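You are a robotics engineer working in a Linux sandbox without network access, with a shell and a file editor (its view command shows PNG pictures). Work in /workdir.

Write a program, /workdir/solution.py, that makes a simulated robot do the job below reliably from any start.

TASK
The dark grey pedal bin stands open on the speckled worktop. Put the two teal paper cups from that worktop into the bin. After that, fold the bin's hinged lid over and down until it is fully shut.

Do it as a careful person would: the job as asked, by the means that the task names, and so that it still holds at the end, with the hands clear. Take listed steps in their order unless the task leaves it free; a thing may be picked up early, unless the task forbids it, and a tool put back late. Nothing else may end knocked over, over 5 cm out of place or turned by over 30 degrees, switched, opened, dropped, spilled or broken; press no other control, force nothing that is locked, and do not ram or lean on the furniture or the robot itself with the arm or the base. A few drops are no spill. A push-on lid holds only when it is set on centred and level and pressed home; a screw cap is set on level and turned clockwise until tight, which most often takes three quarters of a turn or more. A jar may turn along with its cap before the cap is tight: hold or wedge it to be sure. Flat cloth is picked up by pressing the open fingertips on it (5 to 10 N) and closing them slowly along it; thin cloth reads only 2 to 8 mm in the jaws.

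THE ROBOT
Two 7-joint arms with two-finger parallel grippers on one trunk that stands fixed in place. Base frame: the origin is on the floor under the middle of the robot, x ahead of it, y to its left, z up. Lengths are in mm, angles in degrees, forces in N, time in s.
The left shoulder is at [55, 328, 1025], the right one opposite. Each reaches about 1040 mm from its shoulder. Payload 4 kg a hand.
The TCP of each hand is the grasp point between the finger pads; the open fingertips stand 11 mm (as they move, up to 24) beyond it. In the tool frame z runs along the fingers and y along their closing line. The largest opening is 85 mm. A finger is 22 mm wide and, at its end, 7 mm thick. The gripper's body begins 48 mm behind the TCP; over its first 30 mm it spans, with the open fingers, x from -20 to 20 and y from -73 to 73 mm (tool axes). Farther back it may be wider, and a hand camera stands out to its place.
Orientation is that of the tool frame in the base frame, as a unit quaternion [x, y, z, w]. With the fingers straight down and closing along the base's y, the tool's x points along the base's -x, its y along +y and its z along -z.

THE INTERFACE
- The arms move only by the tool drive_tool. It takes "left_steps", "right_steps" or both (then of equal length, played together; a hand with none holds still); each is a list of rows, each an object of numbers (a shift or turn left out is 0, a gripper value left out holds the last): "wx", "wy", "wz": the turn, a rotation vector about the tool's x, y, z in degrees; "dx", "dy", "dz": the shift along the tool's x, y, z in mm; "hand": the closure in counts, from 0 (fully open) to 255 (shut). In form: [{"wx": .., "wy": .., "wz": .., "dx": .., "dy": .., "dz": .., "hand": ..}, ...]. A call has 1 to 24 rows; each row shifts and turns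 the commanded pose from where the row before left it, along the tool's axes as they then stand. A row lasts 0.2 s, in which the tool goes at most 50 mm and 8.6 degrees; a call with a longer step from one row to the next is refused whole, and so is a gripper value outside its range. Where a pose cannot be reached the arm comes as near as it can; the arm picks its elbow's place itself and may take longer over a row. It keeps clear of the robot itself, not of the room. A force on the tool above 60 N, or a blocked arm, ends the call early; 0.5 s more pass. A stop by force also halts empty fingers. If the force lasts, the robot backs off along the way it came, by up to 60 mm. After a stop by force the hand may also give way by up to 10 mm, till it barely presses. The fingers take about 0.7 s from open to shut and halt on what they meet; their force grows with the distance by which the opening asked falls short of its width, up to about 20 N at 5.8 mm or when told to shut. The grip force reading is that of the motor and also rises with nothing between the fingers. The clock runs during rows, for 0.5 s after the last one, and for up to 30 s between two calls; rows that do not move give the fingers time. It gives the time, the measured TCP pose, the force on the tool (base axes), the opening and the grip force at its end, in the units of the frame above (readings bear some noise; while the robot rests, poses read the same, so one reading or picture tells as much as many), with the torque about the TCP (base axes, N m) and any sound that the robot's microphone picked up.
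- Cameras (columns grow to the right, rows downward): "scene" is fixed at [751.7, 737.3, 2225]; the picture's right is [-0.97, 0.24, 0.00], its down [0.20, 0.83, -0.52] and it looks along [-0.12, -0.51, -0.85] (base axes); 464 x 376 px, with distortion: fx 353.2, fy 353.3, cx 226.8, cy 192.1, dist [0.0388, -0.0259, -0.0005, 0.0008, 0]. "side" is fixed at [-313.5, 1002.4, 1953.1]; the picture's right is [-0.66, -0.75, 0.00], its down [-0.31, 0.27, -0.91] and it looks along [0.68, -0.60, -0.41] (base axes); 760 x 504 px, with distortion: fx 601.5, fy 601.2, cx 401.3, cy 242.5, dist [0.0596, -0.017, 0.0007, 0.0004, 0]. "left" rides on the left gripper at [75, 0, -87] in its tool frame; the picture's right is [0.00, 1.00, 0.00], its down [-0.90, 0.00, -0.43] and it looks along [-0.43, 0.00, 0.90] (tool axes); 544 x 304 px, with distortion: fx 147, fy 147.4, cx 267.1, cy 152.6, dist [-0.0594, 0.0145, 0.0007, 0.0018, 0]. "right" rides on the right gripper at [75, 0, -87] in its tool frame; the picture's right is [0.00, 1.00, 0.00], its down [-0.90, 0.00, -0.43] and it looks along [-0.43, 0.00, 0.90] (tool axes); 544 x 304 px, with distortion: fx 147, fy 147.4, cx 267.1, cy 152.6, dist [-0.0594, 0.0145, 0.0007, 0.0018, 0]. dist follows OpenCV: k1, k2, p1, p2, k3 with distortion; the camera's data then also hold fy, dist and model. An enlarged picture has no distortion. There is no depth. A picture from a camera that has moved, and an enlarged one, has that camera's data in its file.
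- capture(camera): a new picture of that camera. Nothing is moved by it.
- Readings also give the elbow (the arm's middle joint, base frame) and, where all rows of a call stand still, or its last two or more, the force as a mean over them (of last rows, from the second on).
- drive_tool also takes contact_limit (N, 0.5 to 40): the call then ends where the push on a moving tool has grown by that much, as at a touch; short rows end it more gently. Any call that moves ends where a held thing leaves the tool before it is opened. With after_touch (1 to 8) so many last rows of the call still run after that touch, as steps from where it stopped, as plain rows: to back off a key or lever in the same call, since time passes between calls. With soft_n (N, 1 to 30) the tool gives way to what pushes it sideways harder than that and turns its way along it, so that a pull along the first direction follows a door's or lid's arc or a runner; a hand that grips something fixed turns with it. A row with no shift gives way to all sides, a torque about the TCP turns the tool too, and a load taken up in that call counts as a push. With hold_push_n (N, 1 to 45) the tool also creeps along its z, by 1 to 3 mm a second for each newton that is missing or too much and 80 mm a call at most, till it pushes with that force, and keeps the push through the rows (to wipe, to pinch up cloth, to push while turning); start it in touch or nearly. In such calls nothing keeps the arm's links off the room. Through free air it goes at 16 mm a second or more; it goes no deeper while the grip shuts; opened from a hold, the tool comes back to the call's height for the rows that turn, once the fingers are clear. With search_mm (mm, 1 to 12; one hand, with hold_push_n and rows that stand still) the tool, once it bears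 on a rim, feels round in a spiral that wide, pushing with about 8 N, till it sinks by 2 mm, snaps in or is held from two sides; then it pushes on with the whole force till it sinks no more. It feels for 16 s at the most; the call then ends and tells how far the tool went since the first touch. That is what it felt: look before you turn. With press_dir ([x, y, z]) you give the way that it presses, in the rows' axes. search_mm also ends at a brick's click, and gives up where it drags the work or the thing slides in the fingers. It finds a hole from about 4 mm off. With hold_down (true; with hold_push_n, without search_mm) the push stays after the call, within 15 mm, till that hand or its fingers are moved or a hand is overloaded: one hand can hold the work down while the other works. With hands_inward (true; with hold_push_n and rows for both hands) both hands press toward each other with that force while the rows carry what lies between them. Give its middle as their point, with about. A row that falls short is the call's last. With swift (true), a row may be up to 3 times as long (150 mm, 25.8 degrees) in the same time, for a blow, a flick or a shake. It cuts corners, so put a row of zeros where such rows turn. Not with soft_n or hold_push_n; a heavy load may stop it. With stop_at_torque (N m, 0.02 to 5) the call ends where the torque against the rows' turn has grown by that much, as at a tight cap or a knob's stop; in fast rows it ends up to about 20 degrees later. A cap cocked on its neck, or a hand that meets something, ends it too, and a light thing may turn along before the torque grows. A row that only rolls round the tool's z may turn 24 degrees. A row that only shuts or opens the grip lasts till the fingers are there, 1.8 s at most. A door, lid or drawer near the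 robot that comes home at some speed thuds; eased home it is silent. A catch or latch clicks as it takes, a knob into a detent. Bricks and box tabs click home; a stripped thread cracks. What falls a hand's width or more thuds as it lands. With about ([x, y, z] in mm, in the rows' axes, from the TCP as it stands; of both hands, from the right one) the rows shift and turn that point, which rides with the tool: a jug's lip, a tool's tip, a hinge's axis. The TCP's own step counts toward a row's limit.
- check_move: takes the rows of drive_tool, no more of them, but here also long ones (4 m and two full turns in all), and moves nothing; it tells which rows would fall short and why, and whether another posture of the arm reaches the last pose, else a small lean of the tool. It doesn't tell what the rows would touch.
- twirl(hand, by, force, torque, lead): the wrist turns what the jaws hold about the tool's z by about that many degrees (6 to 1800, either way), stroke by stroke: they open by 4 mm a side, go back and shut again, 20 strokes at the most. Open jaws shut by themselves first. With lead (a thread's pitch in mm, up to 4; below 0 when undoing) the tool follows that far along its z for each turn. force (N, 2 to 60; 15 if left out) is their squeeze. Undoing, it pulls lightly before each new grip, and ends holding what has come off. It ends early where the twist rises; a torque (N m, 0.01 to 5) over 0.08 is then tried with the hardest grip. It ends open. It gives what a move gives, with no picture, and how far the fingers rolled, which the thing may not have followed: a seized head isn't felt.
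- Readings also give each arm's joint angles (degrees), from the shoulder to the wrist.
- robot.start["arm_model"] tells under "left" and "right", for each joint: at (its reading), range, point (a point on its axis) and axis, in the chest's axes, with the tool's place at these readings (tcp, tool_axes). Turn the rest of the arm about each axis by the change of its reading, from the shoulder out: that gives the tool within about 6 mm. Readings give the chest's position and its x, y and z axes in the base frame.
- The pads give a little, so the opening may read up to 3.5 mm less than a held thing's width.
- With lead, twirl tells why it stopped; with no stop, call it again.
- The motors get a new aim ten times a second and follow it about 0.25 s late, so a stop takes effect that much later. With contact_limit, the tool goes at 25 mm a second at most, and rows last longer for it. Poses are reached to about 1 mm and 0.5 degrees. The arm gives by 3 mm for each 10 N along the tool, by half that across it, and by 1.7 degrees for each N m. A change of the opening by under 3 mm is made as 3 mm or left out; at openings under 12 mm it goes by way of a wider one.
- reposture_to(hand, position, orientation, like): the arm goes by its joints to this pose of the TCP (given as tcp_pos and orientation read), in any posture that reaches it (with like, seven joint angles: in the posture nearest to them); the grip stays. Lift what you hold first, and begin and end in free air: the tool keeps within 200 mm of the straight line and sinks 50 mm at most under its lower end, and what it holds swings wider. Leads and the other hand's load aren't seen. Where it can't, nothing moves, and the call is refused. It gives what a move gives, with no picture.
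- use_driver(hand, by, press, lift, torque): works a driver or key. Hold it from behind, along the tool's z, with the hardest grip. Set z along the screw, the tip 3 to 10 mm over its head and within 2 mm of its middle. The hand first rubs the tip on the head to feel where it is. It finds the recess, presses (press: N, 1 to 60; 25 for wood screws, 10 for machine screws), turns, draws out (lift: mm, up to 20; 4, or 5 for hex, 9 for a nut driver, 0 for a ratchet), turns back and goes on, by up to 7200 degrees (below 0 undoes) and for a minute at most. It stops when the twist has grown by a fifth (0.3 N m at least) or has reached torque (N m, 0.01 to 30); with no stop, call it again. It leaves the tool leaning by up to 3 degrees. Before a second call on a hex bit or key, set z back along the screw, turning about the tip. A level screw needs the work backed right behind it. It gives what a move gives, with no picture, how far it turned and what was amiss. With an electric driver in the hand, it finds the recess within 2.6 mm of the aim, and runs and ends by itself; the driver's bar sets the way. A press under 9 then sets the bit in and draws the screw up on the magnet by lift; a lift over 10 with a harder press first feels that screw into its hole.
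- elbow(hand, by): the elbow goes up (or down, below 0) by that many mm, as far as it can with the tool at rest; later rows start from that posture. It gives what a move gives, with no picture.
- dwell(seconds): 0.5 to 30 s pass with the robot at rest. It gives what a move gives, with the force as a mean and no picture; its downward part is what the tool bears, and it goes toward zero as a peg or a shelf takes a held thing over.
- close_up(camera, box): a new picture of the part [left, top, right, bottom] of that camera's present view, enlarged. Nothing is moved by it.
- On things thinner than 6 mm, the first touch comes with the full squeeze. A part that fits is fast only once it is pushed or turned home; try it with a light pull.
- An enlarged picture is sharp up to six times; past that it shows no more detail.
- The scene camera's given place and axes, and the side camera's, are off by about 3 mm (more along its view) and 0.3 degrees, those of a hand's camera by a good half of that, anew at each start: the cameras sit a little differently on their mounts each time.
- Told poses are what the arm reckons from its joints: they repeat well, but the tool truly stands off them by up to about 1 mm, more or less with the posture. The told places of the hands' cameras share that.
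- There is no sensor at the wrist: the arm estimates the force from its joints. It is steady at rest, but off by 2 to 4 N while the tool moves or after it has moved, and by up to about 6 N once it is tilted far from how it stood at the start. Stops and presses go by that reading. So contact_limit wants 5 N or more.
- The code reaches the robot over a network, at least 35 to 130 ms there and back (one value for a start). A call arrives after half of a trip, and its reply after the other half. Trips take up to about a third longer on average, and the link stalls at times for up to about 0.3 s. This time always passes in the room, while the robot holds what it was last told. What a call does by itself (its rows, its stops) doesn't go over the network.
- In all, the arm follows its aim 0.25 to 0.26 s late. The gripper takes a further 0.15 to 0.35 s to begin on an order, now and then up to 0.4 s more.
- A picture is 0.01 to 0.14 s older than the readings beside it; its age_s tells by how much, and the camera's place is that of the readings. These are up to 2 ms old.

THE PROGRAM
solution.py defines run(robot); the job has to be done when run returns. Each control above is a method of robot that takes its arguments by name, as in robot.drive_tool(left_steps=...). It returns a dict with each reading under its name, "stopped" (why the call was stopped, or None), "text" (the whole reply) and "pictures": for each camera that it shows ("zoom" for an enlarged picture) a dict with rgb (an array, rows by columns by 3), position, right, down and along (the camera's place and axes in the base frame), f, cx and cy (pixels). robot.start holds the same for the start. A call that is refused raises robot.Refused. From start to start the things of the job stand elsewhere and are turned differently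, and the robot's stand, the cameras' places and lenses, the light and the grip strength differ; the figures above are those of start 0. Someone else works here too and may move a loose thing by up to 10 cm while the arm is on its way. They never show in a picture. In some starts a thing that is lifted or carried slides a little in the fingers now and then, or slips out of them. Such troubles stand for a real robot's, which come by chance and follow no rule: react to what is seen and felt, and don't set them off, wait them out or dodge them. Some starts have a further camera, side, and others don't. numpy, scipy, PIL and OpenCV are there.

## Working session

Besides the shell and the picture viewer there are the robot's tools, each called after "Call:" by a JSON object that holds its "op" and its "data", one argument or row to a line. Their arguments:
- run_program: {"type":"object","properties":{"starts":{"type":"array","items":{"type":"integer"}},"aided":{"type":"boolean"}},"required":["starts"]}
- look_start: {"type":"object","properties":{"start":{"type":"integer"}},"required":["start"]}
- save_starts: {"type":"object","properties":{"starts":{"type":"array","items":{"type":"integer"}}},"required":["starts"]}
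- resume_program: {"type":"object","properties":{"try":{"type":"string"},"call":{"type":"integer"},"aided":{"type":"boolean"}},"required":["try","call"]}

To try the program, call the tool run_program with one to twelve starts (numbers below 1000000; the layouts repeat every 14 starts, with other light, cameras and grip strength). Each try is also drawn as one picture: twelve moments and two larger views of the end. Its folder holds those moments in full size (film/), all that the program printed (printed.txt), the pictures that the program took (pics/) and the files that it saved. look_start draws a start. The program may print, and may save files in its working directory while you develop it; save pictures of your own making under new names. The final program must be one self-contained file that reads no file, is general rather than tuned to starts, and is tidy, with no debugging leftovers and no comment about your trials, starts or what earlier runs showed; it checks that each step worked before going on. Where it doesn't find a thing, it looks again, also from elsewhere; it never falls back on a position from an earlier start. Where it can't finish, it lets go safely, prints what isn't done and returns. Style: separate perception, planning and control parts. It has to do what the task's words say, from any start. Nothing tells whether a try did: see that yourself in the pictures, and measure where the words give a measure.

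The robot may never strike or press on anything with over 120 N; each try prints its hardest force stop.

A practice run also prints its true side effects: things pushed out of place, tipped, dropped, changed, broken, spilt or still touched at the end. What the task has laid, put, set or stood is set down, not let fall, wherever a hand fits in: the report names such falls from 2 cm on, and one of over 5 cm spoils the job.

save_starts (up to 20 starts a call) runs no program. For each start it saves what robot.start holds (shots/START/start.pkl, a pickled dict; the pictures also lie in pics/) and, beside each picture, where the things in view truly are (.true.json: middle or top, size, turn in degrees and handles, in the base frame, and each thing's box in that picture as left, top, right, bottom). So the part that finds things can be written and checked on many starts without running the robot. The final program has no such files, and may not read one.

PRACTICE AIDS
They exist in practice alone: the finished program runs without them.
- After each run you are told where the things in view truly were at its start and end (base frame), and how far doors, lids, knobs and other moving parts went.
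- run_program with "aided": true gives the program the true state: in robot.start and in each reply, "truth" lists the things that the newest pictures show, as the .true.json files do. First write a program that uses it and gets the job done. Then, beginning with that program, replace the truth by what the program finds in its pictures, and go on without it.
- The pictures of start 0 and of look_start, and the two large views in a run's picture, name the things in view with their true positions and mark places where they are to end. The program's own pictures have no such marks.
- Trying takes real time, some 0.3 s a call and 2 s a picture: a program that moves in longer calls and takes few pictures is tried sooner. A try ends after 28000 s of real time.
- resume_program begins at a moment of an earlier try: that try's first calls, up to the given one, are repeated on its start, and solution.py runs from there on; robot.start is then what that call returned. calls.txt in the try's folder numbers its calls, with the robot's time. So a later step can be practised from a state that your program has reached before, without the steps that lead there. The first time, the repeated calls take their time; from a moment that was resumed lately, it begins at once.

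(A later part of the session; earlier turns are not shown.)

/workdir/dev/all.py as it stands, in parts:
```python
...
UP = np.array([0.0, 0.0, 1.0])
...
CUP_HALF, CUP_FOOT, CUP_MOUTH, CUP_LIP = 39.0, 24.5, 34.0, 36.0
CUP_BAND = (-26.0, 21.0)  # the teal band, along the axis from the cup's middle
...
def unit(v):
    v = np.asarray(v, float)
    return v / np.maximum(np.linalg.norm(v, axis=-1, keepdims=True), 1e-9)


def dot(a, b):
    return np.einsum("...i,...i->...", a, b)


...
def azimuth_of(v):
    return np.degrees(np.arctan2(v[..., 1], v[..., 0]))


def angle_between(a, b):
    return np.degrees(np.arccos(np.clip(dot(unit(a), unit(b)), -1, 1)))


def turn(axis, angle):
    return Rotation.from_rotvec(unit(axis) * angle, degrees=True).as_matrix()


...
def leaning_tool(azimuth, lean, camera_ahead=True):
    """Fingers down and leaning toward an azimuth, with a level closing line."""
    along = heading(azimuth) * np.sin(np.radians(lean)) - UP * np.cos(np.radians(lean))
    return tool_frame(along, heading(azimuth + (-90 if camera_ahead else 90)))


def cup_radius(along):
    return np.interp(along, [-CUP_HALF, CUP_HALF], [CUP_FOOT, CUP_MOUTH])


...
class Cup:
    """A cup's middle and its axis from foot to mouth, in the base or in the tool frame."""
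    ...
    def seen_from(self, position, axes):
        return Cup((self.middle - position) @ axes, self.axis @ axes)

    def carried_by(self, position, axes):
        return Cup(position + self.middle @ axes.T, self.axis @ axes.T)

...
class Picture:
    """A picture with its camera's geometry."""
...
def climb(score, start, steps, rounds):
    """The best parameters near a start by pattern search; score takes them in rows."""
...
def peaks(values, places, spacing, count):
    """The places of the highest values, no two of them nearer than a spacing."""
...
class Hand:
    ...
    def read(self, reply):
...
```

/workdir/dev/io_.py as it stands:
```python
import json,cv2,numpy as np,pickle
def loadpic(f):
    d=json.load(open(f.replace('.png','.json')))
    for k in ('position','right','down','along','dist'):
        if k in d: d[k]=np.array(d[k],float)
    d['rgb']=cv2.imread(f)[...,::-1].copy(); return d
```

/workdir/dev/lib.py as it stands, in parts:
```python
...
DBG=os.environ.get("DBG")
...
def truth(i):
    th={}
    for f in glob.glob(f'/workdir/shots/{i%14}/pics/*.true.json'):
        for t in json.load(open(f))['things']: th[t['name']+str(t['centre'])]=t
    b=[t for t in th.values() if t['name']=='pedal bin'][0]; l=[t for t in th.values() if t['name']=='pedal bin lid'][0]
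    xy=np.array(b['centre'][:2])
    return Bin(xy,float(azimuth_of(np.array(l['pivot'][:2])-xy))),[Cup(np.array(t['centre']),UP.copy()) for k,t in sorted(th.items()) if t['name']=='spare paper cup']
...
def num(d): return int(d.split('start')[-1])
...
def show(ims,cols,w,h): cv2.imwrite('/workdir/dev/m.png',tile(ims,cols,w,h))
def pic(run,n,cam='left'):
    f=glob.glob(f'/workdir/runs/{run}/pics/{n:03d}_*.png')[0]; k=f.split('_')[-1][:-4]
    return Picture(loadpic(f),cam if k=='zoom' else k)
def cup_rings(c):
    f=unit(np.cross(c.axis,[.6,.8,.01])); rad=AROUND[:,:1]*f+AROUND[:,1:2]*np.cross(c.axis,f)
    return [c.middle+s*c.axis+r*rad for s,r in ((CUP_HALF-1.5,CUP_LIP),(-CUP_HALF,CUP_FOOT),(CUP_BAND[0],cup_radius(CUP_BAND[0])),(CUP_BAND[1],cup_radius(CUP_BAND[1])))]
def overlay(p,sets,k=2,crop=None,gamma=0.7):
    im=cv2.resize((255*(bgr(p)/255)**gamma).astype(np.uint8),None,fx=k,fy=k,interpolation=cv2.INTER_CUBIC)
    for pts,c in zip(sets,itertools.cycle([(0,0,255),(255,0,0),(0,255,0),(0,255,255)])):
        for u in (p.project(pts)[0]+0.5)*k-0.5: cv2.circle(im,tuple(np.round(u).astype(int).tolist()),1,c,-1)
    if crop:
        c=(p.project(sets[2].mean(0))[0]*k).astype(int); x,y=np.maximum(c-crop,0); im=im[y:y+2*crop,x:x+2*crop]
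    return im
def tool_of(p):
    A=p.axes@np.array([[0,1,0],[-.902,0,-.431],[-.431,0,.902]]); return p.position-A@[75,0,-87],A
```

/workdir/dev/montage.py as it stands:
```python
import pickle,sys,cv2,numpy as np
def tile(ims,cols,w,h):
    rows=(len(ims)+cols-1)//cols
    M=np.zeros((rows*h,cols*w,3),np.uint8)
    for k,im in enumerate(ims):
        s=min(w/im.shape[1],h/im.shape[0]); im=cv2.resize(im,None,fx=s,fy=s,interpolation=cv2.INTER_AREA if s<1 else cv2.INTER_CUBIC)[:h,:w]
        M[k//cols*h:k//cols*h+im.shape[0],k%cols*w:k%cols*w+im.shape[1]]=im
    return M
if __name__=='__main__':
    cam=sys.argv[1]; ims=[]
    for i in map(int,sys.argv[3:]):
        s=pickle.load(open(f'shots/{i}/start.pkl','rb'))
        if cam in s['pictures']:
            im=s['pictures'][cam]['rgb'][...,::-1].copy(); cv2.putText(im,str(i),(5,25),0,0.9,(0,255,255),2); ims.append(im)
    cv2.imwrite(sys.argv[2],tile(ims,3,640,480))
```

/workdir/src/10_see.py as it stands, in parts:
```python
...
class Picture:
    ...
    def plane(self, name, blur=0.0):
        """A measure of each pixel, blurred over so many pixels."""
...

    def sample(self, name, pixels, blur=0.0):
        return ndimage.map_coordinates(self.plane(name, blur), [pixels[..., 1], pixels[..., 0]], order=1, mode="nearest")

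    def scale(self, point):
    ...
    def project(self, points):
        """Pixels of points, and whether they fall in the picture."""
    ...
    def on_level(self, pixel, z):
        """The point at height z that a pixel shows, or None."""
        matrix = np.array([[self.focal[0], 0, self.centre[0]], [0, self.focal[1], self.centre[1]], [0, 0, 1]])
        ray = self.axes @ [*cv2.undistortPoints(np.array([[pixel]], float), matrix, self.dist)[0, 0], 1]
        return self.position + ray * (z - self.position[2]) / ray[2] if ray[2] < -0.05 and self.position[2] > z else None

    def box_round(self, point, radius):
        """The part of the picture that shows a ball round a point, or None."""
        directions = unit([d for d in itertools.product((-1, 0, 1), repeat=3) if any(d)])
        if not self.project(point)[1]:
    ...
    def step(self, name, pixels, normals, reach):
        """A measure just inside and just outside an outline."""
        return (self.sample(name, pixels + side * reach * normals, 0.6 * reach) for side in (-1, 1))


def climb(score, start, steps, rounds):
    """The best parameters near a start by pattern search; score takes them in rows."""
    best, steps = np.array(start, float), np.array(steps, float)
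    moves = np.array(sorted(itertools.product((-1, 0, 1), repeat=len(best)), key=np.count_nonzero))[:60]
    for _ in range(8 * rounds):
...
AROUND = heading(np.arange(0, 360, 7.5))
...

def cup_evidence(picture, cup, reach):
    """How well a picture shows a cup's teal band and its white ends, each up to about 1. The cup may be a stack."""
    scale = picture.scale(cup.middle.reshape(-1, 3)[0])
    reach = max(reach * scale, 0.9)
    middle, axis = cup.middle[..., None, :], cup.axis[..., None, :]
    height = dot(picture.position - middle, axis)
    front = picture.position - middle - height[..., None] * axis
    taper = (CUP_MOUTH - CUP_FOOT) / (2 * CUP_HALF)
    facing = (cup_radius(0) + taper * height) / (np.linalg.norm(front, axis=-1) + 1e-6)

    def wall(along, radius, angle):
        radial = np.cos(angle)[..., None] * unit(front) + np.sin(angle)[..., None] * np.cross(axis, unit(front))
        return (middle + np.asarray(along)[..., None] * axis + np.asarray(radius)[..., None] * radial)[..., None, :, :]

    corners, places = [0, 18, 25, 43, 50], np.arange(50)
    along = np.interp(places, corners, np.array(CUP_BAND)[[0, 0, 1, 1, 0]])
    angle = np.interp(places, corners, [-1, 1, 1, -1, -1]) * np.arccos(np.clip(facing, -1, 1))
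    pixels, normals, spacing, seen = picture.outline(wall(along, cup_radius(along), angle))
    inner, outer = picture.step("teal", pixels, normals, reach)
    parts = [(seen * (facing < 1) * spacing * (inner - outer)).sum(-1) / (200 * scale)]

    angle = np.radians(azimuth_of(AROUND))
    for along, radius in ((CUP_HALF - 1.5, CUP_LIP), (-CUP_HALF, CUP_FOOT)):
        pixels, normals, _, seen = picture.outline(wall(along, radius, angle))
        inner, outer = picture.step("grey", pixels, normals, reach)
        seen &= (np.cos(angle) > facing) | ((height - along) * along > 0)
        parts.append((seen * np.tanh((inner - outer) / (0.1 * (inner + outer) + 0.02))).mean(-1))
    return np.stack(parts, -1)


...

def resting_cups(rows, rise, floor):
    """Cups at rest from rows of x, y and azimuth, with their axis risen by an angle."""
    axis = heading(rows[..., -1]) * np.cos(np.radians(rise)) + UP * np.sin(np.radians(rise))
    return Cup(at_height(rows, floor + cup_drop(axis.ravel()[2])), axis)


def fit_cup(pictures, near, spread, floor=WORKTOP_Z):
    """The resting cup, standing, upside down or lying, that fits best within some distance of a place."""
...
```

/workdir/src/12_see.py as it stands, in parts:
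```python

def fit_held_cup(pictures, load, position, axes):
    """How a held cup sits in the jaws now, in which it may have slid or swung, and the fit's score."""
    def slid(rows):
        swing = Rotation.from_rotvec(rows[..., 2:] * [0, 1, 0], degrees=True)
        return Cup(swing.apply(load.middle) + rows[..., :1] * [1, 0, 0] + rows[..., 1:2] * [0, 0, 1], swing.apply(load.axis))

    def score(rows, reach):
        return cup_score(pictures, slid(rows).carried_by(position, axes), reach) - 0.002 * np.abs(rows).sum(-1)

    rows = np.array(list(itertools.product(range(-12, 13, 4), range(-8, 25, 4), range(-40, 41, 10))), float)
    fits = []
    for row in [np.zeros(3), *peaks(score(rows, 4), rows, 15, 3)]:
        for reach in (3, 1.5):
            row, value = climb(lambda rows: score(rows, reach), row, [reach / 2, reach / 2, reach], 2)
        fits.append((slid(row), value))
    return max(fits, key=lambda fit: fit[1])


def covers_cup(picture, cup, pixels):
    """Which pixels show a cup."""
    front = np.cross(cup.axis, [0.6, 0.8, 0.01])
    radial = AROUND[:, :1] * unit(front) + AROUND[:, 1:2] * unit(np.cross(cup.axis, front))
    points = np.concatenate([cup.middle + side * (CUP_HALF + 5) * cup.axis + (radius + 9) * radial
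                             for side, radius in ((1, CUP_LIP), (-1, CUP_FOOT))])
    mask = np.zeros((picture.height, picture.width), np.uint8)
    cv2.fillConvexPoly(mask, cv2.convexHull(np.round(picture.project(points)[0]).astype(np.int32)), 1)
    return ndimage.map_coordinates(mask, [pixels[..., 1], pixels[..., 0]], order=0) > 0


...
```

View /workdir/dev/m.png

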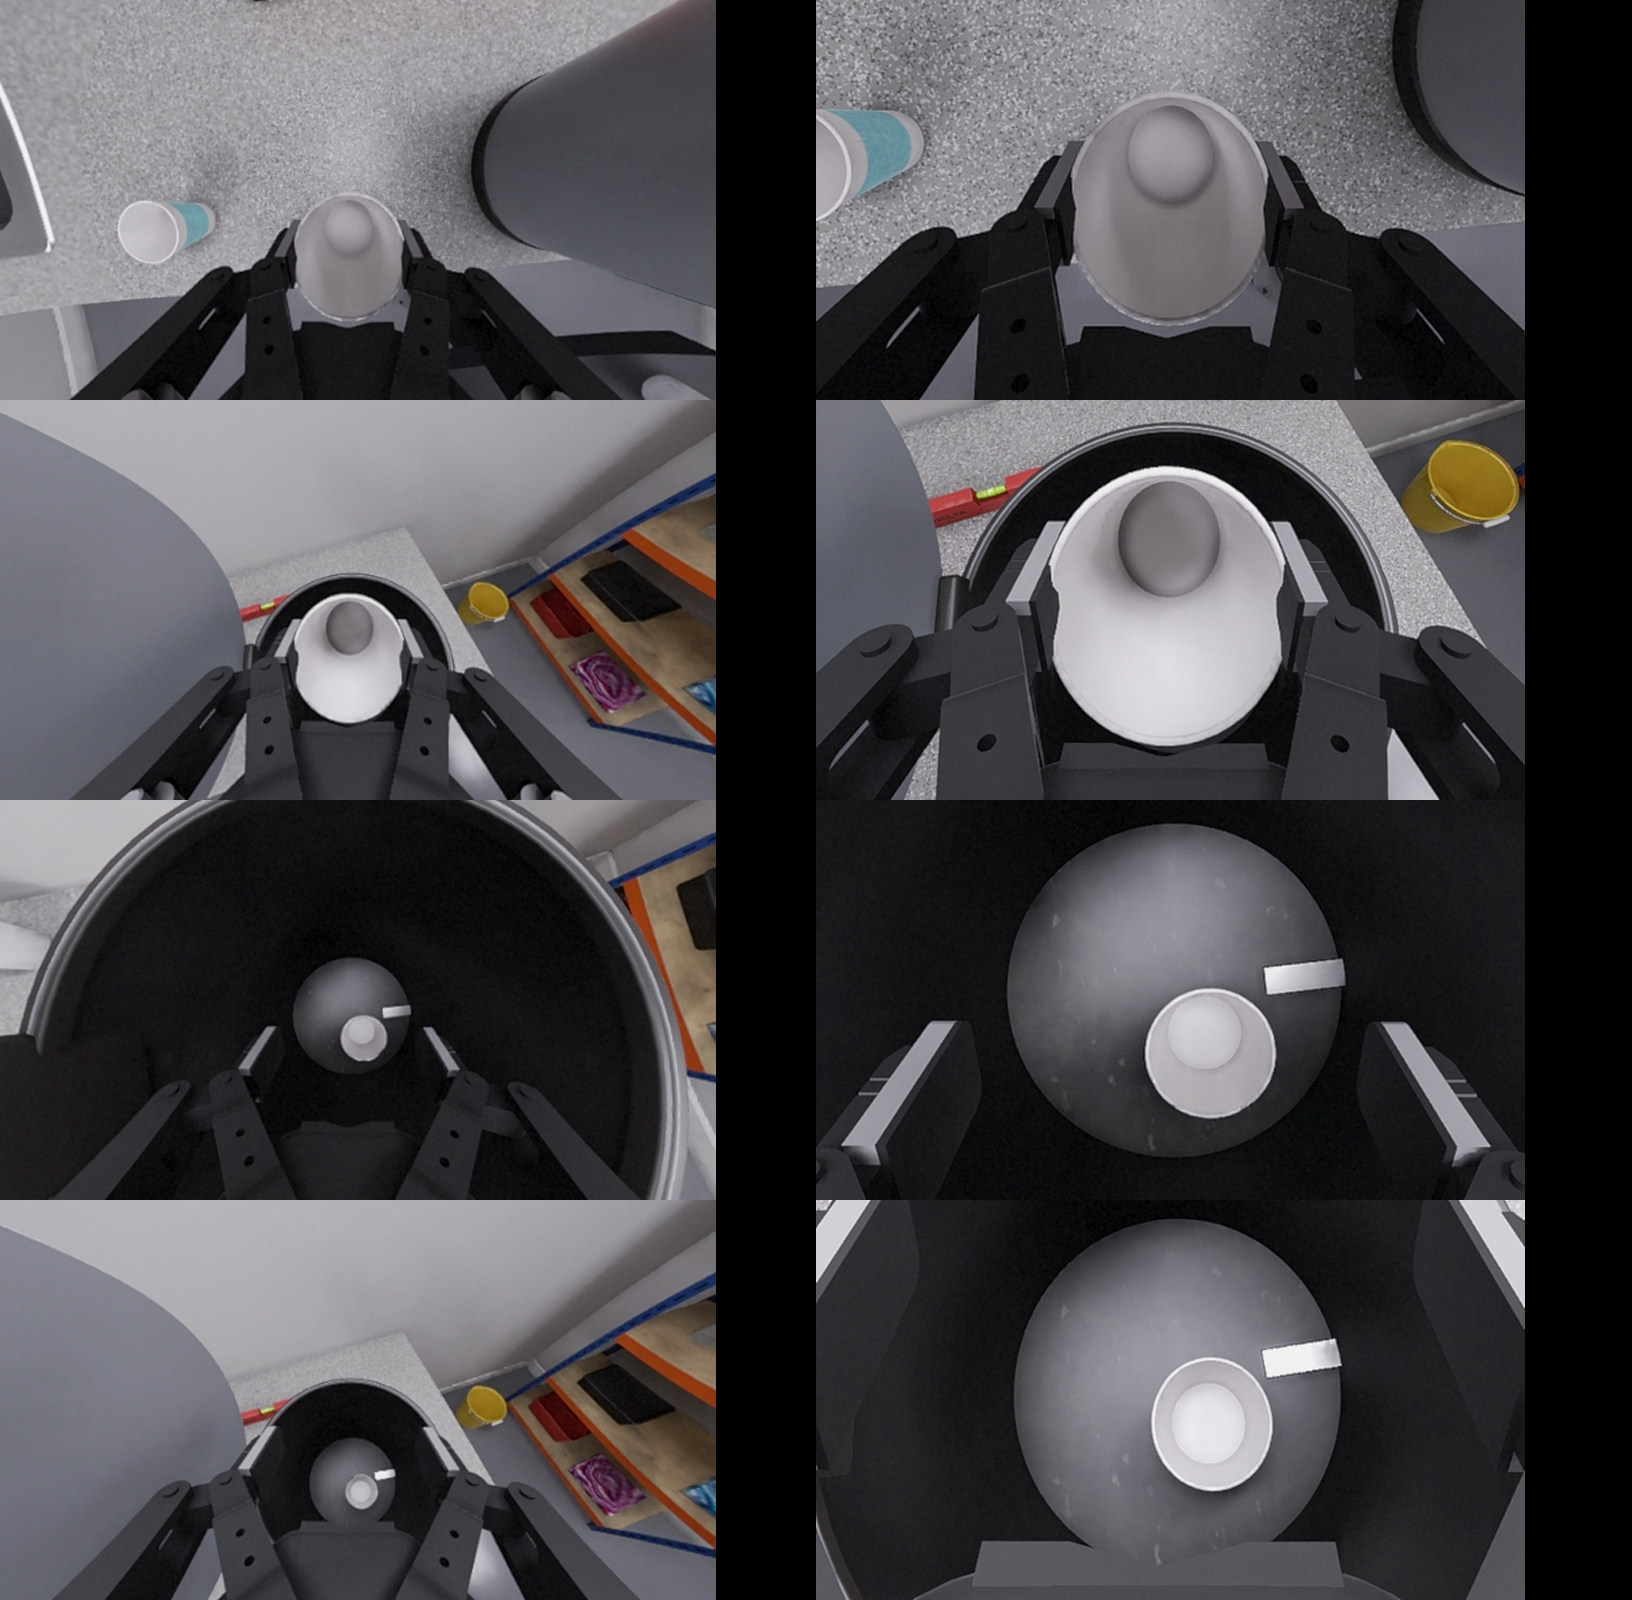

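```bash
cd /workdir && python3 - <<'E'
import re
p='src/10_see.py'; s=open(p).read()
s=s.replace('''    def sample(self, name, pixels, blur=0.0):
''','''    def edges(self):
        """Twice the direction across the edge at each pixel, as a vector of length up to one."""
        down, right = np.gradient(np.log(self.plane("grey", 1.0) + 0.1))
        return np.stack([right * right - down * down, 2 * right * down], -1) / (right * right + down * down + 0.008 ** 2)[..., None]

    def sample(self, name, pixels, blur=0.0):
''')
s=s.replace('''        return ndimage.map_coordinates(self.plane(name, blur), [pixels[..., 1], pixels[..., 0]], order=1, mode="nearest")
''','''        plane = self.plane(name, blur)
        values = [ndimage.map_coordinates(layer, [pixels[..., 1], pixels[..., 0]], order=1, mode="nearest")
                  for layer in np.moveaxis(np.atleast_3d(plane), -1, 0)]
        return np.stack(values, -1) if plane.ndim == 3 else values[0]
''')
s=s.replace('''else None



    def outline''','''else None

    def outline''')
s=s.replace('''        return (self.sample(name, pixels + side * reach * normals, 0.6 * reach) for side in (-1, 1))
''','''        return (self.sample(name, pixels + side * reach * normals, 0.6 * reach) for side in (-1, 1))

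    def edge(self, pixels, normals, reach):
        """How well the picture's edges run along an outline, up to about 1."""
        doubled = np.stack([normals[..., 0] ** 2 - normals[..., 1] ** 2, 2 * normals[..., 0] * normals[..., 1]], -1)
        return dot(self.sample("edges", pixels, 0.6 * reach), doubled) * np.hypot(1, reach / 6)
''')
a=s.index('def cup_evidence'); b=s.index('def resting_cups')
s=s[:a]+'''def cup_evidence(picture, cup, reach, squash=np.eye(3)):
    """How well a picture shows a cup's teal band, its lip and its bottom, each up to about 1. The cup may be a stack."""
    scale = picture.scale(cup.middle.reshape(-1, 3)[0])
    reach = max(reach * scale, 0.9)
    middle, axis = cup.middle[..., None, :], cup.axis[..., None, :]
    height = dot(picture.position - middle, axis)
    front = picture.position - middle - height[..., None] * axis
    distance = np.linalg.norm(front, axis=-1) + 1e-6
    facing = (cup_radius(0) + height * (CUP_MOUTH - CUP_FOOT) / (2 * CUP_HALF)) / distance

    def outline(along, radius, angle):
        radial = np.cos(angle)[..., None] * unit(front) + np.sin(angle)[..., None] * np.cross(axis, unit(front))
        points = middle + np.asarray(along)[..., None] * axis + np.asarray(radius)[..., None] * radial @ squash
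        return picture.outline(points[..., None, :, :])

    corners, places = [0, 18, 25, 43, 50], np.arange(50)
    along = np.interp(places, corners, np.array(CUP_BAND)[[0, 0, 1, 1, 0]])
    angle = np.interp(places, corners, [-1, 1, 1, -1, -1]) * np.arccos(np.clip(facing, -1, 1))
    pixels, normals, spacing, seen = outline(along, cup_radius(along), angle)
    inner, outer = picture.step("teal", pixels, normals, reach)
    band = (seen * np.clip(4 - 4 * facing, 0, 1) * spacing * (inner - outer - 0.1)).sum(-1) / (200 * scale)

    angle = np.radians(azimuth_of(AROUND))
    pixels, normals, _, seen = outline(CUP_HALF - 1.5, CUP_LIP - 1, angle)
    lip = (seen * ((np.cos(angle) > facing) | (height > CUP_HALF)) * picture.edge(pixels, normals, reach)).mean(-1)

    pixels, normals, _, seen = outline(1.5 - CUP_HALF, CUP_FOOT, angle)
    share = 2 * CUP_HALF / np.maximum(height + CUP_HALF, 2 * CUP_HALF)
    through_mouth = np.hypot(share * distance + (1 - share) * CUP_FOOT * np.cos(angle), (1 - share) * CUP_FOOT * np.sin(angle))
    seen &= (np.cos(angle) > facing) | (height < -CUP_HALF) | (through_mouth < CUP_MOUTH)
    return np.stack([band, lip, (seen * picture.edge(pixels, normals, reach)).mean(-1)], -1)


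def cup_score(pictures, cup, reach, squash=np.eye(3)):
    """The fit of cups to the pictures; the nearer a camera, the more it counts."""
    place = cup.middle.reshape(-1, 3)[0]
    weights = np.array([np.linalg.norm(picture.position - place) ** (-1.0 if reach > 4 else -2.0) for picture in pictures])
    return sum(w * cup_evidence(picture, cup, reach, squash) @ [1.0, 0.8, 0.4] for w, picture in zip(weights / weights.sum(), pictures))


'''+s[b:]
open(p,'w').write(s)
E
cd dev; cat t_cup.py; cat > t_s.py <<'E'
from lib import *
ims=[]
for run,ns in (('013_start9',(39,42,110,114,140,144,170,173)),('013_start12',(42,45,76,80,110,113))):
    b,cups=truth(num(run))
    for n in ns:
        p=pic(run,n)
        t=max(cups,key=lambda c:-np.linalg.norm(p.project(c.middle)[0]-[272,152]))
        t0=time.time(); c,s=fit_cup([p],t.middle+[7,-6,0],24)
        print(run,n,c.middle-t.middle,c.axis,round(s,2),cup_evidence(p,c,2.5).round(2).tolist(),round(time.time()-t0,2))
        ims.append(overlay(p,cup_rings(c),1))
show(ims[:12],3,544,304)
E
python3 t_s.py; python3 t_cup.py
```

```text
from lib import *
for d in SURV:
    A=pics(d,'*',2); P=[p for p in A if p.camera!='zoom']; b,cups=truth(num(d))
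    print(num(d),[c.middle[:2] for c in cups],[(p.camera[0],*x[:2].round().tolist(),round(a)) for p in P for x,a in teal_places(p)])
    for c in cups:
        V=[p for p in A if p.camera in('zoom','scene') and p.project(c.middle)[1] and not hidden_by_bin(c.middle,p.position,b)]
        t=time.time(); f,s=fit_cup(V,c.middle+[10,-9,0],24)
        print('    ',f.middle-c.middle,f.axis,f'{s:.2f} {time.time()-t:.1f}s',[(100*cup_evidence(p,f,2.5)).astype(int).tolist() for p in V])
013_start9 39 [2.6 0.6 0. ] [0. 0. 1.] 1.11 [0.0, 0.91, 0.96] 0.31
013_start9 42 [2.4 0.6 0. ] [0. 0. 1.] 1.09 [0.0, 0.86, 1.02] 0.31
013_start9 110 [1.4 1.6 0. ] [ 0. -0.  1.] 1.06 [0.0, 0.92, 0.82] 0.28
013_start9 114 [1.6 2.  0. ] [ 0. -0.  1.] 1.04 [0.0, 0.88, 0.82] 0.37
013_start9 140 [1.6 1.6 0. ] [ 0. -0.  1.] 1.06 [0.0, 0.92, 0.81] 0.32
013_start9 144 [1.6 1.6 0. ] [ 0. -0.  1.] 1.02 [0.0, 0.87, 0.82] 0.35
013_start9 170 [1.6 1.4 0. ] [ 0. -0.  1.] 1.06 [0.0, 0.93, 0.81] 0.31
013_start9 173 [1.6 1.6 0. ] [ 0. -0.  1.] 1.04 [0.0, 0.89, 0.82] 0.37
013_start12 42 [0.6 3.  0. ] [-0.  0.  1.] 1.01 [0.0, 0.88, 0.78] 0.33
013_start12 45 [0.6 2.6 0. ] [-0.  0.  1.] 0.98 [-0.01, 0.82, 0.82] 0.34
013_start12 76 [0.6 3.  0. ] [-0.  0.  1.] 1.02 [0.0, 0.88, 0.78] 0.31
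013_start12 80 [0.6 3.  0. ] [-0.  0.  1.] 0.98 [-0.01, 0.83, 0.81] 0.34
013_start12 110 [0.6 3.4 0. ] [-0.  0.  1.] 1.02 [0.0, 0.88, 0.78] 0.3
013_start12 113 [0.6 3.  0. ] [-0.  0.  1.] 0.98 [-0.01, 0.83, 0.82] 0.32
14 [array([593., 364.]), array([831., 493.])] [('l', 834.0, 494.0, 1200), ('r', 596.0, 366.0, 1945), ('s', 827.0, 503.0, 1252), ('s', 588.0, 373.0, 854)]
     [ 1.  -3.4  0. ] [0. 0. 1.] 0.85 1.1s [[9, 78, 46], [39, 69, 35], [-1, 4, 10]]
     [4.4 1.  0. ] [-0.  0.  1.] 0.91 0.6s [[26, 75, 30], [2, 56, 28]]
16 [array([599., 459.]), array([945., 206.])] [('l', 946.0, 211.0, 1226), ('l', 595.0, 459.0, 136), ('r', 603.0, 467.0, 2199), ('s', 937.0, 194.0, 897)]
     [1.4 1.4 0. ] [-0.  0.  1.] 0.83 1.1s [[10, 79, 33], [36, 59, 35], [-8, 37, -9]]
     [1.  1.6 0. ] [-0. -0.  1.] 0.85 0.4s [[30, 74, 29], [-9, 46, 9]]
17 [array([685., 165.]), array([871., 369.])] [('l', 872.0, 374.0, 1408), ('l', 683.0, 168.0, 875), ('s', 869.0, 368.0, 1150), ('s', 685.0, 164.0, 895)]
     [-2.   0.6  0. ] [-0.  0.  1.] 1.10 0.4s [[30, 76, 55], [28, 64, 37]]
     [-0.6  3.6  0. ] [0. 0. 1.] 1.14 0.4s [[37, 86, 33], [24, 72, 18]]
19 [array([744., 175.]), array([848., -11.])] [('l', 853.0, -7.0, 1520), ('l', 746.0, 179.0, 890), ('r', 747.0, 179.0, 1783), ('s', 853.0, -10.0, 1176), ('s', 748.0, 176.0, 956)]
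     [4.  1.6 0. ] [-0.  0.  1.] 1.04 0.7s [[23, 78, 44], [38, 74, 34], [25, 57, 26]]
     [4. 2. 0.] [ 0. -0.  1.] 0.97 0.4s [[29, 72, 29], [25, 66, 30]]
20 [array([ 711., -107.]), array([ 760., -286.])] [('l', 768.0, -287.0, 2117), ('l', 718.0, -104.0, 1496), ('r', 710.0, -105.0, 1117), ('r', 758.0, -284.0, 930), ('s', 258.0, 1028.0, 2293), ('s', 711.0, -100.0, 1674), ('s', 750.0, -270.0, 623)]
     [1.  1.4 0. ] [-0. -0.  1.] 1.00 0.7s [[21, 76, 26], [30, 79, 33], [26, 73, 14]]
     [4.4 0.4 0. ] [0. 0. 1.] 0.99 0.6s [[33, 82, 38], [17, 72, 40]]
21 [array([665., 331.]), array([936., 306.])] [('l', 936.0, 308.0, 1407), ('l', 661.0, 335.0, 370), ('r', 665.0, 332.0, 1808), ('s', 929.0, 294.0, 1727)]
     [-0.4 -0.4  0. ] [ 0. -0.  1.] 0.94 0.8s [[13, 77, 34], [31, 79, 19]]
     [-1.6  0.4  0. ] [ 0. -0.  1.] 0.93 0.7s [[25, 77, 26], [10, 36, 16]]
22 [array([665., 345.]), array([838., 302.])] [('l', 839.0, 308.0, 1266), ('l', 662.0, 350.0, 526), ('l', 249.0, -738.0, 104), ('r', 840.0, 308.0, 2006), ('r', 668.0, 352.0, 2067), ('s', 842.0, 303.0, 683), ('s', 670.0, 347.0, 529)]
     [1.  1.6 0. ] [ 0. -0.  1.] 0.89 0.8s [[14, 78, 26], [38, 74, 30], [8, 54, 22]]
     [1.4 1.4 0. ] [ 0. -0.  1.] 0.96 0.8s [[23, 82, 28], [38, 79, 24], [6, 52, 22]]
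23 [array([649., 667.]), array([653., 433.])] [('l', 652.0, 431.0, 251), ('l', 653.0, 664.0, 1002), ('r', 648.0, 674.0, 2406), ('r', 640.0, 442.0, 1120), ('s', 656.0, 667.0, 1988), ('s', 659.0, 433.0, 1853)]
     [ 4.  -1.6  0. ] [ 0. -0.  1.] 0.99 0.9s [[21, 72, 38], [35, 86, 28]]
     [ 2.4 -1.6  0. ] [0. 0. 1.] 0.92 0.8s [[13, 78, 38], [29, 62, 26]]
24 [array([778.,  73.]), array([786., 239.])] [('l', 779.0, 76.0, 1224), ('l', 787.0, 243.0, 1072), ('r', 785.0, 240.0, 1841), ('r', 764.0, 87.0, 239), ('s', 291.0, -943.0, 8052), ('s', 780.0, 75.0, 1466), ('s', 788.0, 243.0, 1093)]
     [ 0.  -1.4  0. ] [0. 0. 1.] 0.94 0.9s [[26, 68, 32], [25, 71, 23]]
     [1.  0.6 0. ] [-0. -0.  1.] 0.96 1.3s [[27, 73, 37], [27, 73, 21], [27, 59, 25]]
25 [array([817., 127.]), array([845., 292.])] [('l', 816.0, 125.0, 1046), ('l', 843.0, 290.0, 907), ('l', 252.0, -741.0, 1810), ('s', 845.0, 296.0, 1125), ('s', 818.0, 128.0, 745)]
     [-2.4  0.4  0. ] [-0.  0.  1.] 0.86 0.6s [[16, 68, 35], [15, 67, 34]]
     [-0.4 -1.6  0. ] [ 0. -0.  1.] 0.89 0.7s [[22, 72, 32], [11, 61, 20]]
26 [array([452., 155.]), array([563.,  59.])] [('l', 564.0, 61.0, 942), ('r', 563.0, 56.0, 1080), ('r', 454.0, 152.0, 1465), ('s', 445.0, 154.0, 1477), ('s', 555.0, 57.0, 1383)]
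     [ 2.8 -3.6  0. ] [-0.  0.  1.] 0.58 1.1s [[-2, 24, 30], [34, 74, 33], [6, 37, 15]]
     [ 3.6 -1.   0. ] [0. 0. 1.] 0.91 1.0s [[27, 71, 37], [20, 78, 23], [4, 39, 9]]
27 [array([ 535., -212.]), array([828., -46.])] [('l', 832.0, -44.0, 1575), ('l', 537.0, -211.0, 1680), ('r', 823.0, -45.0, 1407), ('s', 542.0, -211.0, 610), ('s', 832.0, -43.0, 64)]
     [-2.4 -1.8  0. ] [-0.  0.  1.] 0.82 1.1s [[18, 70, 20], [7, 83, 41], [2, 21, 1]]
     [-1.4  0.6  0. ] [ 0. -0.  1.] 0.88 1.1s [[24, 71, 36], [23, 80, 19], [-3, 56, 1]]
1 [array([846., 177.]), array([925., 264.])] [('l', 927.0, 263.0, 1514), ('l', 847.0, 176.0, 1262), ('s', 852.0, 178.0, 1391), ('s', 930.0, 267.0, 1250)]
     [ 1.4 -0.6  0. ] [-0.  0.  1.] 1.08 0.7s [[31, 81, 37], [23, 70, 37]]
     [ 1. -1.  0.] [-0. -0.  1.] 1.06 0.6s [[32, 78, 37], [21, 74, 37]]
4 [array([867.,  64.]), array([921., -83.])] [('l', 923.0, -82.0, 1784), ('l', 868.0, 66.0, 1431), ('s', 927.0, -79.0, 1131), ('s', 873.0, 68.0, 892)]
     [0.4 0.  0. ] [0. 0. 1.] 1.07 0.7s [[37, 76, 32], [17, 73, 32]]
     [0.4 1.  0. ] [ 0. -0.  1.] 1.13 0.7s [[43, 79, 33], [19, 69, 47]]
```

```bash
cd /workdir/dev; cat > t_s.py <<'E'
from lib import *
ims=[]
p=pic('013_start9',48); 
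# nominal load
load=Cup(np.array([0,0,0.]),UP)
ax=leaning_tool(0,20); load=Cup(np.array([0,0,0.]),UP).seen_from(np.array([0,0,29.]),ax)
print(load)
for n0,n in ((48,49),(63,64)):
    pos,A=tool_of(pic('013_start9',n0)); p=pic('013_start9',n)
    c=load.carried_by(pos,A)
    print('x\\y',np.arange(0.8,1.01,0.04))
    for sx in (1,1.03,1.06,1.09):
        print(sx,[cup_evidence(p,c,1.5,A@np.diag([sx,sy,sx])@A.T)[1:].round(2).tolist() for sy in np.arange(0.8,1.01,0.04)])
    S=A@np.diag([1.04,.9,1.04])@A.T
    ims.append(overlay(p,[c.middle+ (r-r.mean(0))@S+r.mean(0)-c.middle for r in cup_rings(c)],2))
show(ims,2,800,600)
E
python3 t_s.py
```

```text
Cup(middle=array([-9.9, -0. , 27.3]), axis=array([ 0.3,  0. , -0.9]))
x\y [0.8 0.8 0.9 0.9 1.  1. ]
1 [[0.62, 0.77], [0.64, 0.79], [0.64, 0.8], [0.54, 0.81], [0.46, 0.79], [0.43, 0.76]]
1.03 [[0.6, 0.75], [0.6, 0.77], [0.56, 0.79], [0.47, 0.8], [0.39, 0.78], [0.35, 0.75]]
1.06 [[0.53, 0.73], [0.5, 0.76], [0.47, 0.77], [0.4, 0.78], [0.32, 0.77], [0.28, 0.74]]
1.09 [[0.45, 0.72], [0.43, 0.74], [0.42, 0.76], [0.37, 0.77], [0.29, 0.76], [0.25, 0.73]]
x\y [0.8 0.8 0.9 0.9 1.  1. ]
1 [[0.64, 0.86], [0.73, 0.87], [0.73, 0.87], [0.66, 0.86], [0.62, 0.83], [0.57, 0.79]]
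1.03 [[0.66, 0.87], [0.73, 0.89], [0.7, 0.88], [0.64, 0.87], [0.58, 0.84], [0.52, 0.8]]
1.06 [[0.62, 0.87], [0.67, 0.89], [0.63, 0.89], [0.59, 0.87], [0.53, 0.84], [0.46, 0.81]]
1.09 [[0.57, 0.87], [0.6, 0.88], [0.57, 0.88], [0.53, 0.87], [0.47, 0.85], [0.4, 0.82]]
```

View /workdir/dev/m.png

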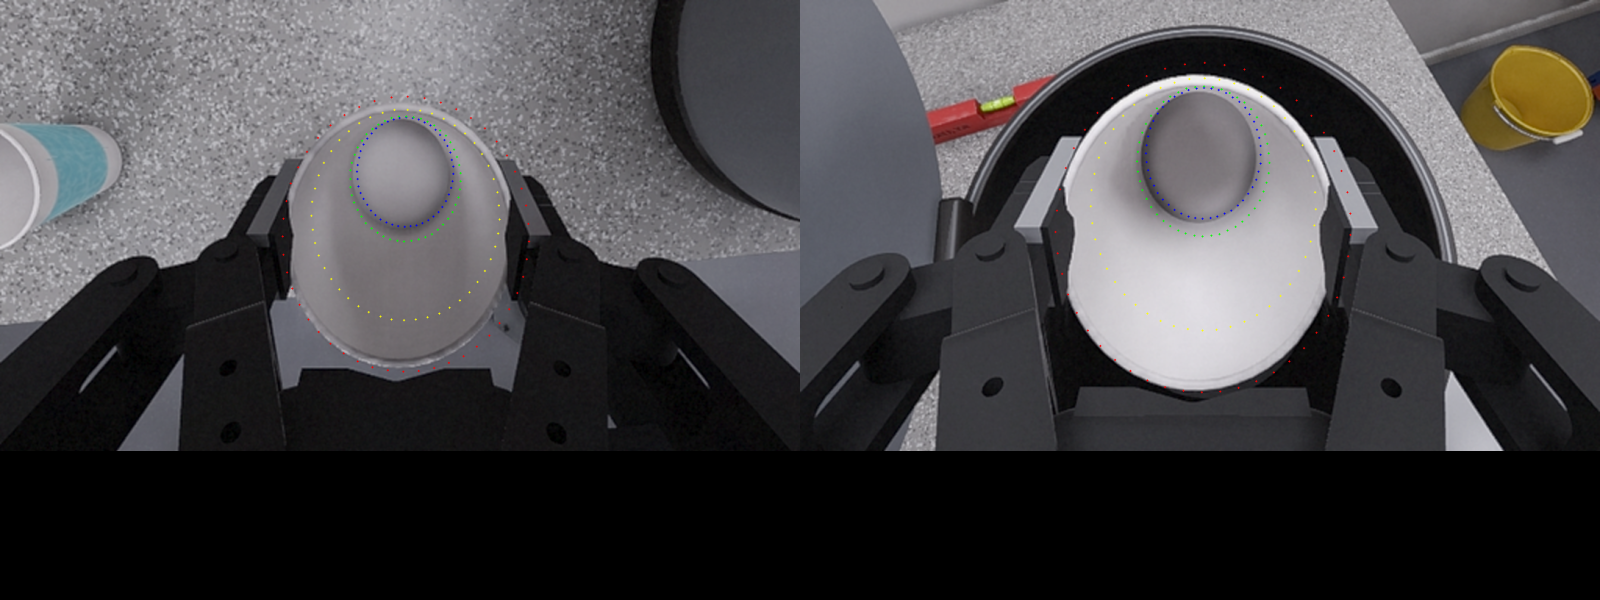

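```bash
cd /workdir && python3 - <<'E'
p='src/12_see.py'; s=open(p).read()
a=s.index('def fit_held_cup'); b=s.index('def covers_cup')
s=s[:a]+'''def fit_held_cup(pictures, load, position, axes):
    """How a held cup, squeezed oval, sits in the jaws now; it counts as slid or swung only where that fits clearly better."""
    squash = axes @ np.diag([1, 0.87, 1]) @ axes.T

    def slid(rows):
        swing = Rotation.from_rotvec(rows[..., 2:] * [0, 1, 0], degrees=True)
        return Cup(swing.apply(load.middle) + rows[..., :1] * [1, 0, 0] + rows[..., 1:2] * [0, 0, 1], swing.apply(load.axis))

    def score(rows, reach):
        return cup_score(pictures, slid(rows).carried_by(position, axes), reach, squash) - np.abs(rows) @ [0.004, 0.004, 0.003]

    rows = np.array(list(itertools.product(range(-12, 13, 4), range(-8, 25, 4), range(-40, 41, 8))), float)
    fits = []
    for row in [np.zeros(3), *peaks(score(rows, 3), rows, 12, 3)]:
        for reach in (3, 1.5):
            row, value = climb(lambda rows: score(rows, reach), row, [reach / 2, reach / 2, reach], 2)
        fits.append((row, value))
    row, value = max(fits, key=lambda fit: fit[1])
    if DBG: print(row, value, score(np.zeros((1, 3)), 1.5))
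    return slid(row) if value > max(0.5, score(np.zeros((1, 3)), 1.5)[0] + 0.15) else load


'''+s[b:]
open(p,'w').write(s)
E
cd dev; cat > t_s.py <<'E'
from lib import *
import lib
ax=leaning_tool(0,20); load=Cup(np.array([0,0,0.]),UP).seen_from(np.array([0,0,29.]),ax)
for eps in (0.008,0.015,0.025):
  def edges(self):
        down, right = np.gradient(np.log(self.plane("grey", 1.0) + 0.1))
        return np.stack([right * right - down * down, 2 * right * down], -1) / (right * right + down * down + eps ** 2)[..., None]
  Picture.edges=edges
  print('eps',eps)
  for n0,n in ((48,49),(63,64)):
    pos,A=tool_of(pic('013_start9',n0)); p=pic('013_start9',n)
    for d,sw in (([0,0,0],0),([0,0,-6],0),([5,0,-12],0),([0,0,0],15),([0,0,-5],-20)):
        R=turn([0,1,0],sw)
        l=Cup(R@load.middle+d,R@load.axis)
        f=fit_held_cup([p],l,pos,A)
        print('   ',n,d,sw,f.middle-load.middle,angle_between(f.axis,load.axis).round())
E
DBG=1 python3 t_s.py
```

```text
eps 0.008
[-0.4  0.   0.8] 0.8507174941551661 [0.8]
    49 [0, 0, 0] 0 [0. 0. 0.] 0.0
[-0.4  6.   1.2] 0.8269738788177288 [0.7]
    49 [0, 0, -6] 0 [0.1 0.  0.2] 1.0
[-5.2 12.1  1.2] 0.783009673378596 [0.6]
    49 [5, 0, -12] 0 [0.1 0.  0.2] 1.0
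[ -0.4   0.  -13.5] 0.8128011618256361 [0.3]
    49 [0, 0, 0] 15 [0.3 0.  0.3] 1.0
[ 0.   6.  17.2] 0.7767984799115277 [0.3]
    49 [0, 0, -5] -20 [-2.8  0.   0.7] 3.0
[-0.4 -1.9  0.8] 1.0162431038062885 [1.]
    64 [0, 0, 0] 0 [0. 0. 0.] 0.0
[0.  3.6 0.8] 1.0109027219823576 [0.8]
    64 [0, 0, -6] 0 [ 0.3  0.  -2.2] 1.0
[-4.9  9.8  0.8] 0.9671849967147116 [0.7]
    64 [5, 0, -12] 0 [ 0.3  0.  -2.2] 1.0
[ -0.5  -2.  -14. ] 0.9759651251201176 [0.3]
    64 [0, 0, 0] 15 [-0.   0.  -1.8] 1.0
[ 1.5  2.5 20.5] 0.9488279036723944 [0.4]
    64 [0, 0, -5] -20 [-0.   0.  -2.1] 0.0
eps 0.015
[-0.4  0.   0.8] 0.7841365960752225 [0.8]
    49 [0, 0, 0] 0 [0. 0. 0.] 0.0
[-0.4  5.9  0.8] 0.7603165658881796 [0.6]
    49 [0, 0, -6] 0 [-0.1  0.   0. ] 1.0
[-5.2 12.   0.8] 0.7166195020054231 [0.5]
    49 [5, 0, -12] 0 [-0.   0.   0.1] 1.0
[ -0.4   0.  -13.8] 0.7439459094395354 [0.3]
    49 [0, 0, 0] 15 [0.2 0.  0.2] 1.0
[ 0.2  5.6 17.2] 0.7072003741243001 [0.3]
    49 [0, 0, -5] -20 [-2.5  0.   0.3] 3.0
[-0.1 -2.   0.5] 0.9608337738531366 [0.9]
    64 [0, 0, 0] 0 [0. 0. 0.] 0.0
[0.  3.6 0.8] 0.9560304319727871 [0.7]
    64 [0, 0, -6] 0 [ 0.3  0.  -2.2] 1.0
[-4.8  9.5  0.8] 0.9125865189774672 [0.7]
    64 [5, 0, -12] 0 [ 0.5  0.  -2.4] 1.0
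[  0.   -2.2 -14.2] 0.9203252289789879 [0.3]
    64 [0, 0, 0] 15 [ 0.4 -0.  -2.1] 1.0
[ 1.5  2.5 20.5] 0.89512699129134 [0.4]
    64 [0, 0, -5] -20 [-0.   0.  -2.1] 0.0
eps 0.025
[-0.4  0.   0. ] 0.6908010371902066 [0.7]
    49 [0, 0, 0] 0 [0. 0. 0.] 0.0
[0.  5.2 0.8] 0.6683937874989037 [0.5]
    49 [0, 0, -6] 0 [ 0.3  0.  -0.6] 1.0
[-5.1 11.8  0.8] 0.6244281006598387 [0.5]
    49 [5, 0, -12] 0 [ 0.1  0.  -0.2] 1.0
[ -0.4   0.  -14.2] 0.6500042355042888 [0.2]
    49 [0, 0, 0] 15 [-0.  -0.   0.1] 1.0
[ 0.4  5.5 17.5] 0.6094378196213114 [0.2]
    49 [0, 0, -5] -20 [-2.3  0.   0.3] 2.0
[ 0.  -2.1  0. ] 0.8852798078132319 [0.8]
    64 [0, 0, 0] 0 [0. 0. 0.] 0.0
[0.  3.6 0. ] 0.8791633972915652 [0.6]
    64 [0, 0, -6] 0 [ 0.   0.  -2.4] 0.0
[-4.8  9.5  0. ] 0.8364586301787696 [0.6]
    64 [5, 0, -12] 0 [ 0.2  0.  -2.5] 0.0
[  0.   -2.2 -14.5] 0.8422887169785549 [0.2]
    64 [0, 0, 0] 15 [ 0.2  0.  -2.2] 0.0
[ 1.8  2.4 20.2] 0.8182539113072531 [0.3]
    64 [0, 0, -5] -20 [ 0.1  0.  -2.3] 0.0
```

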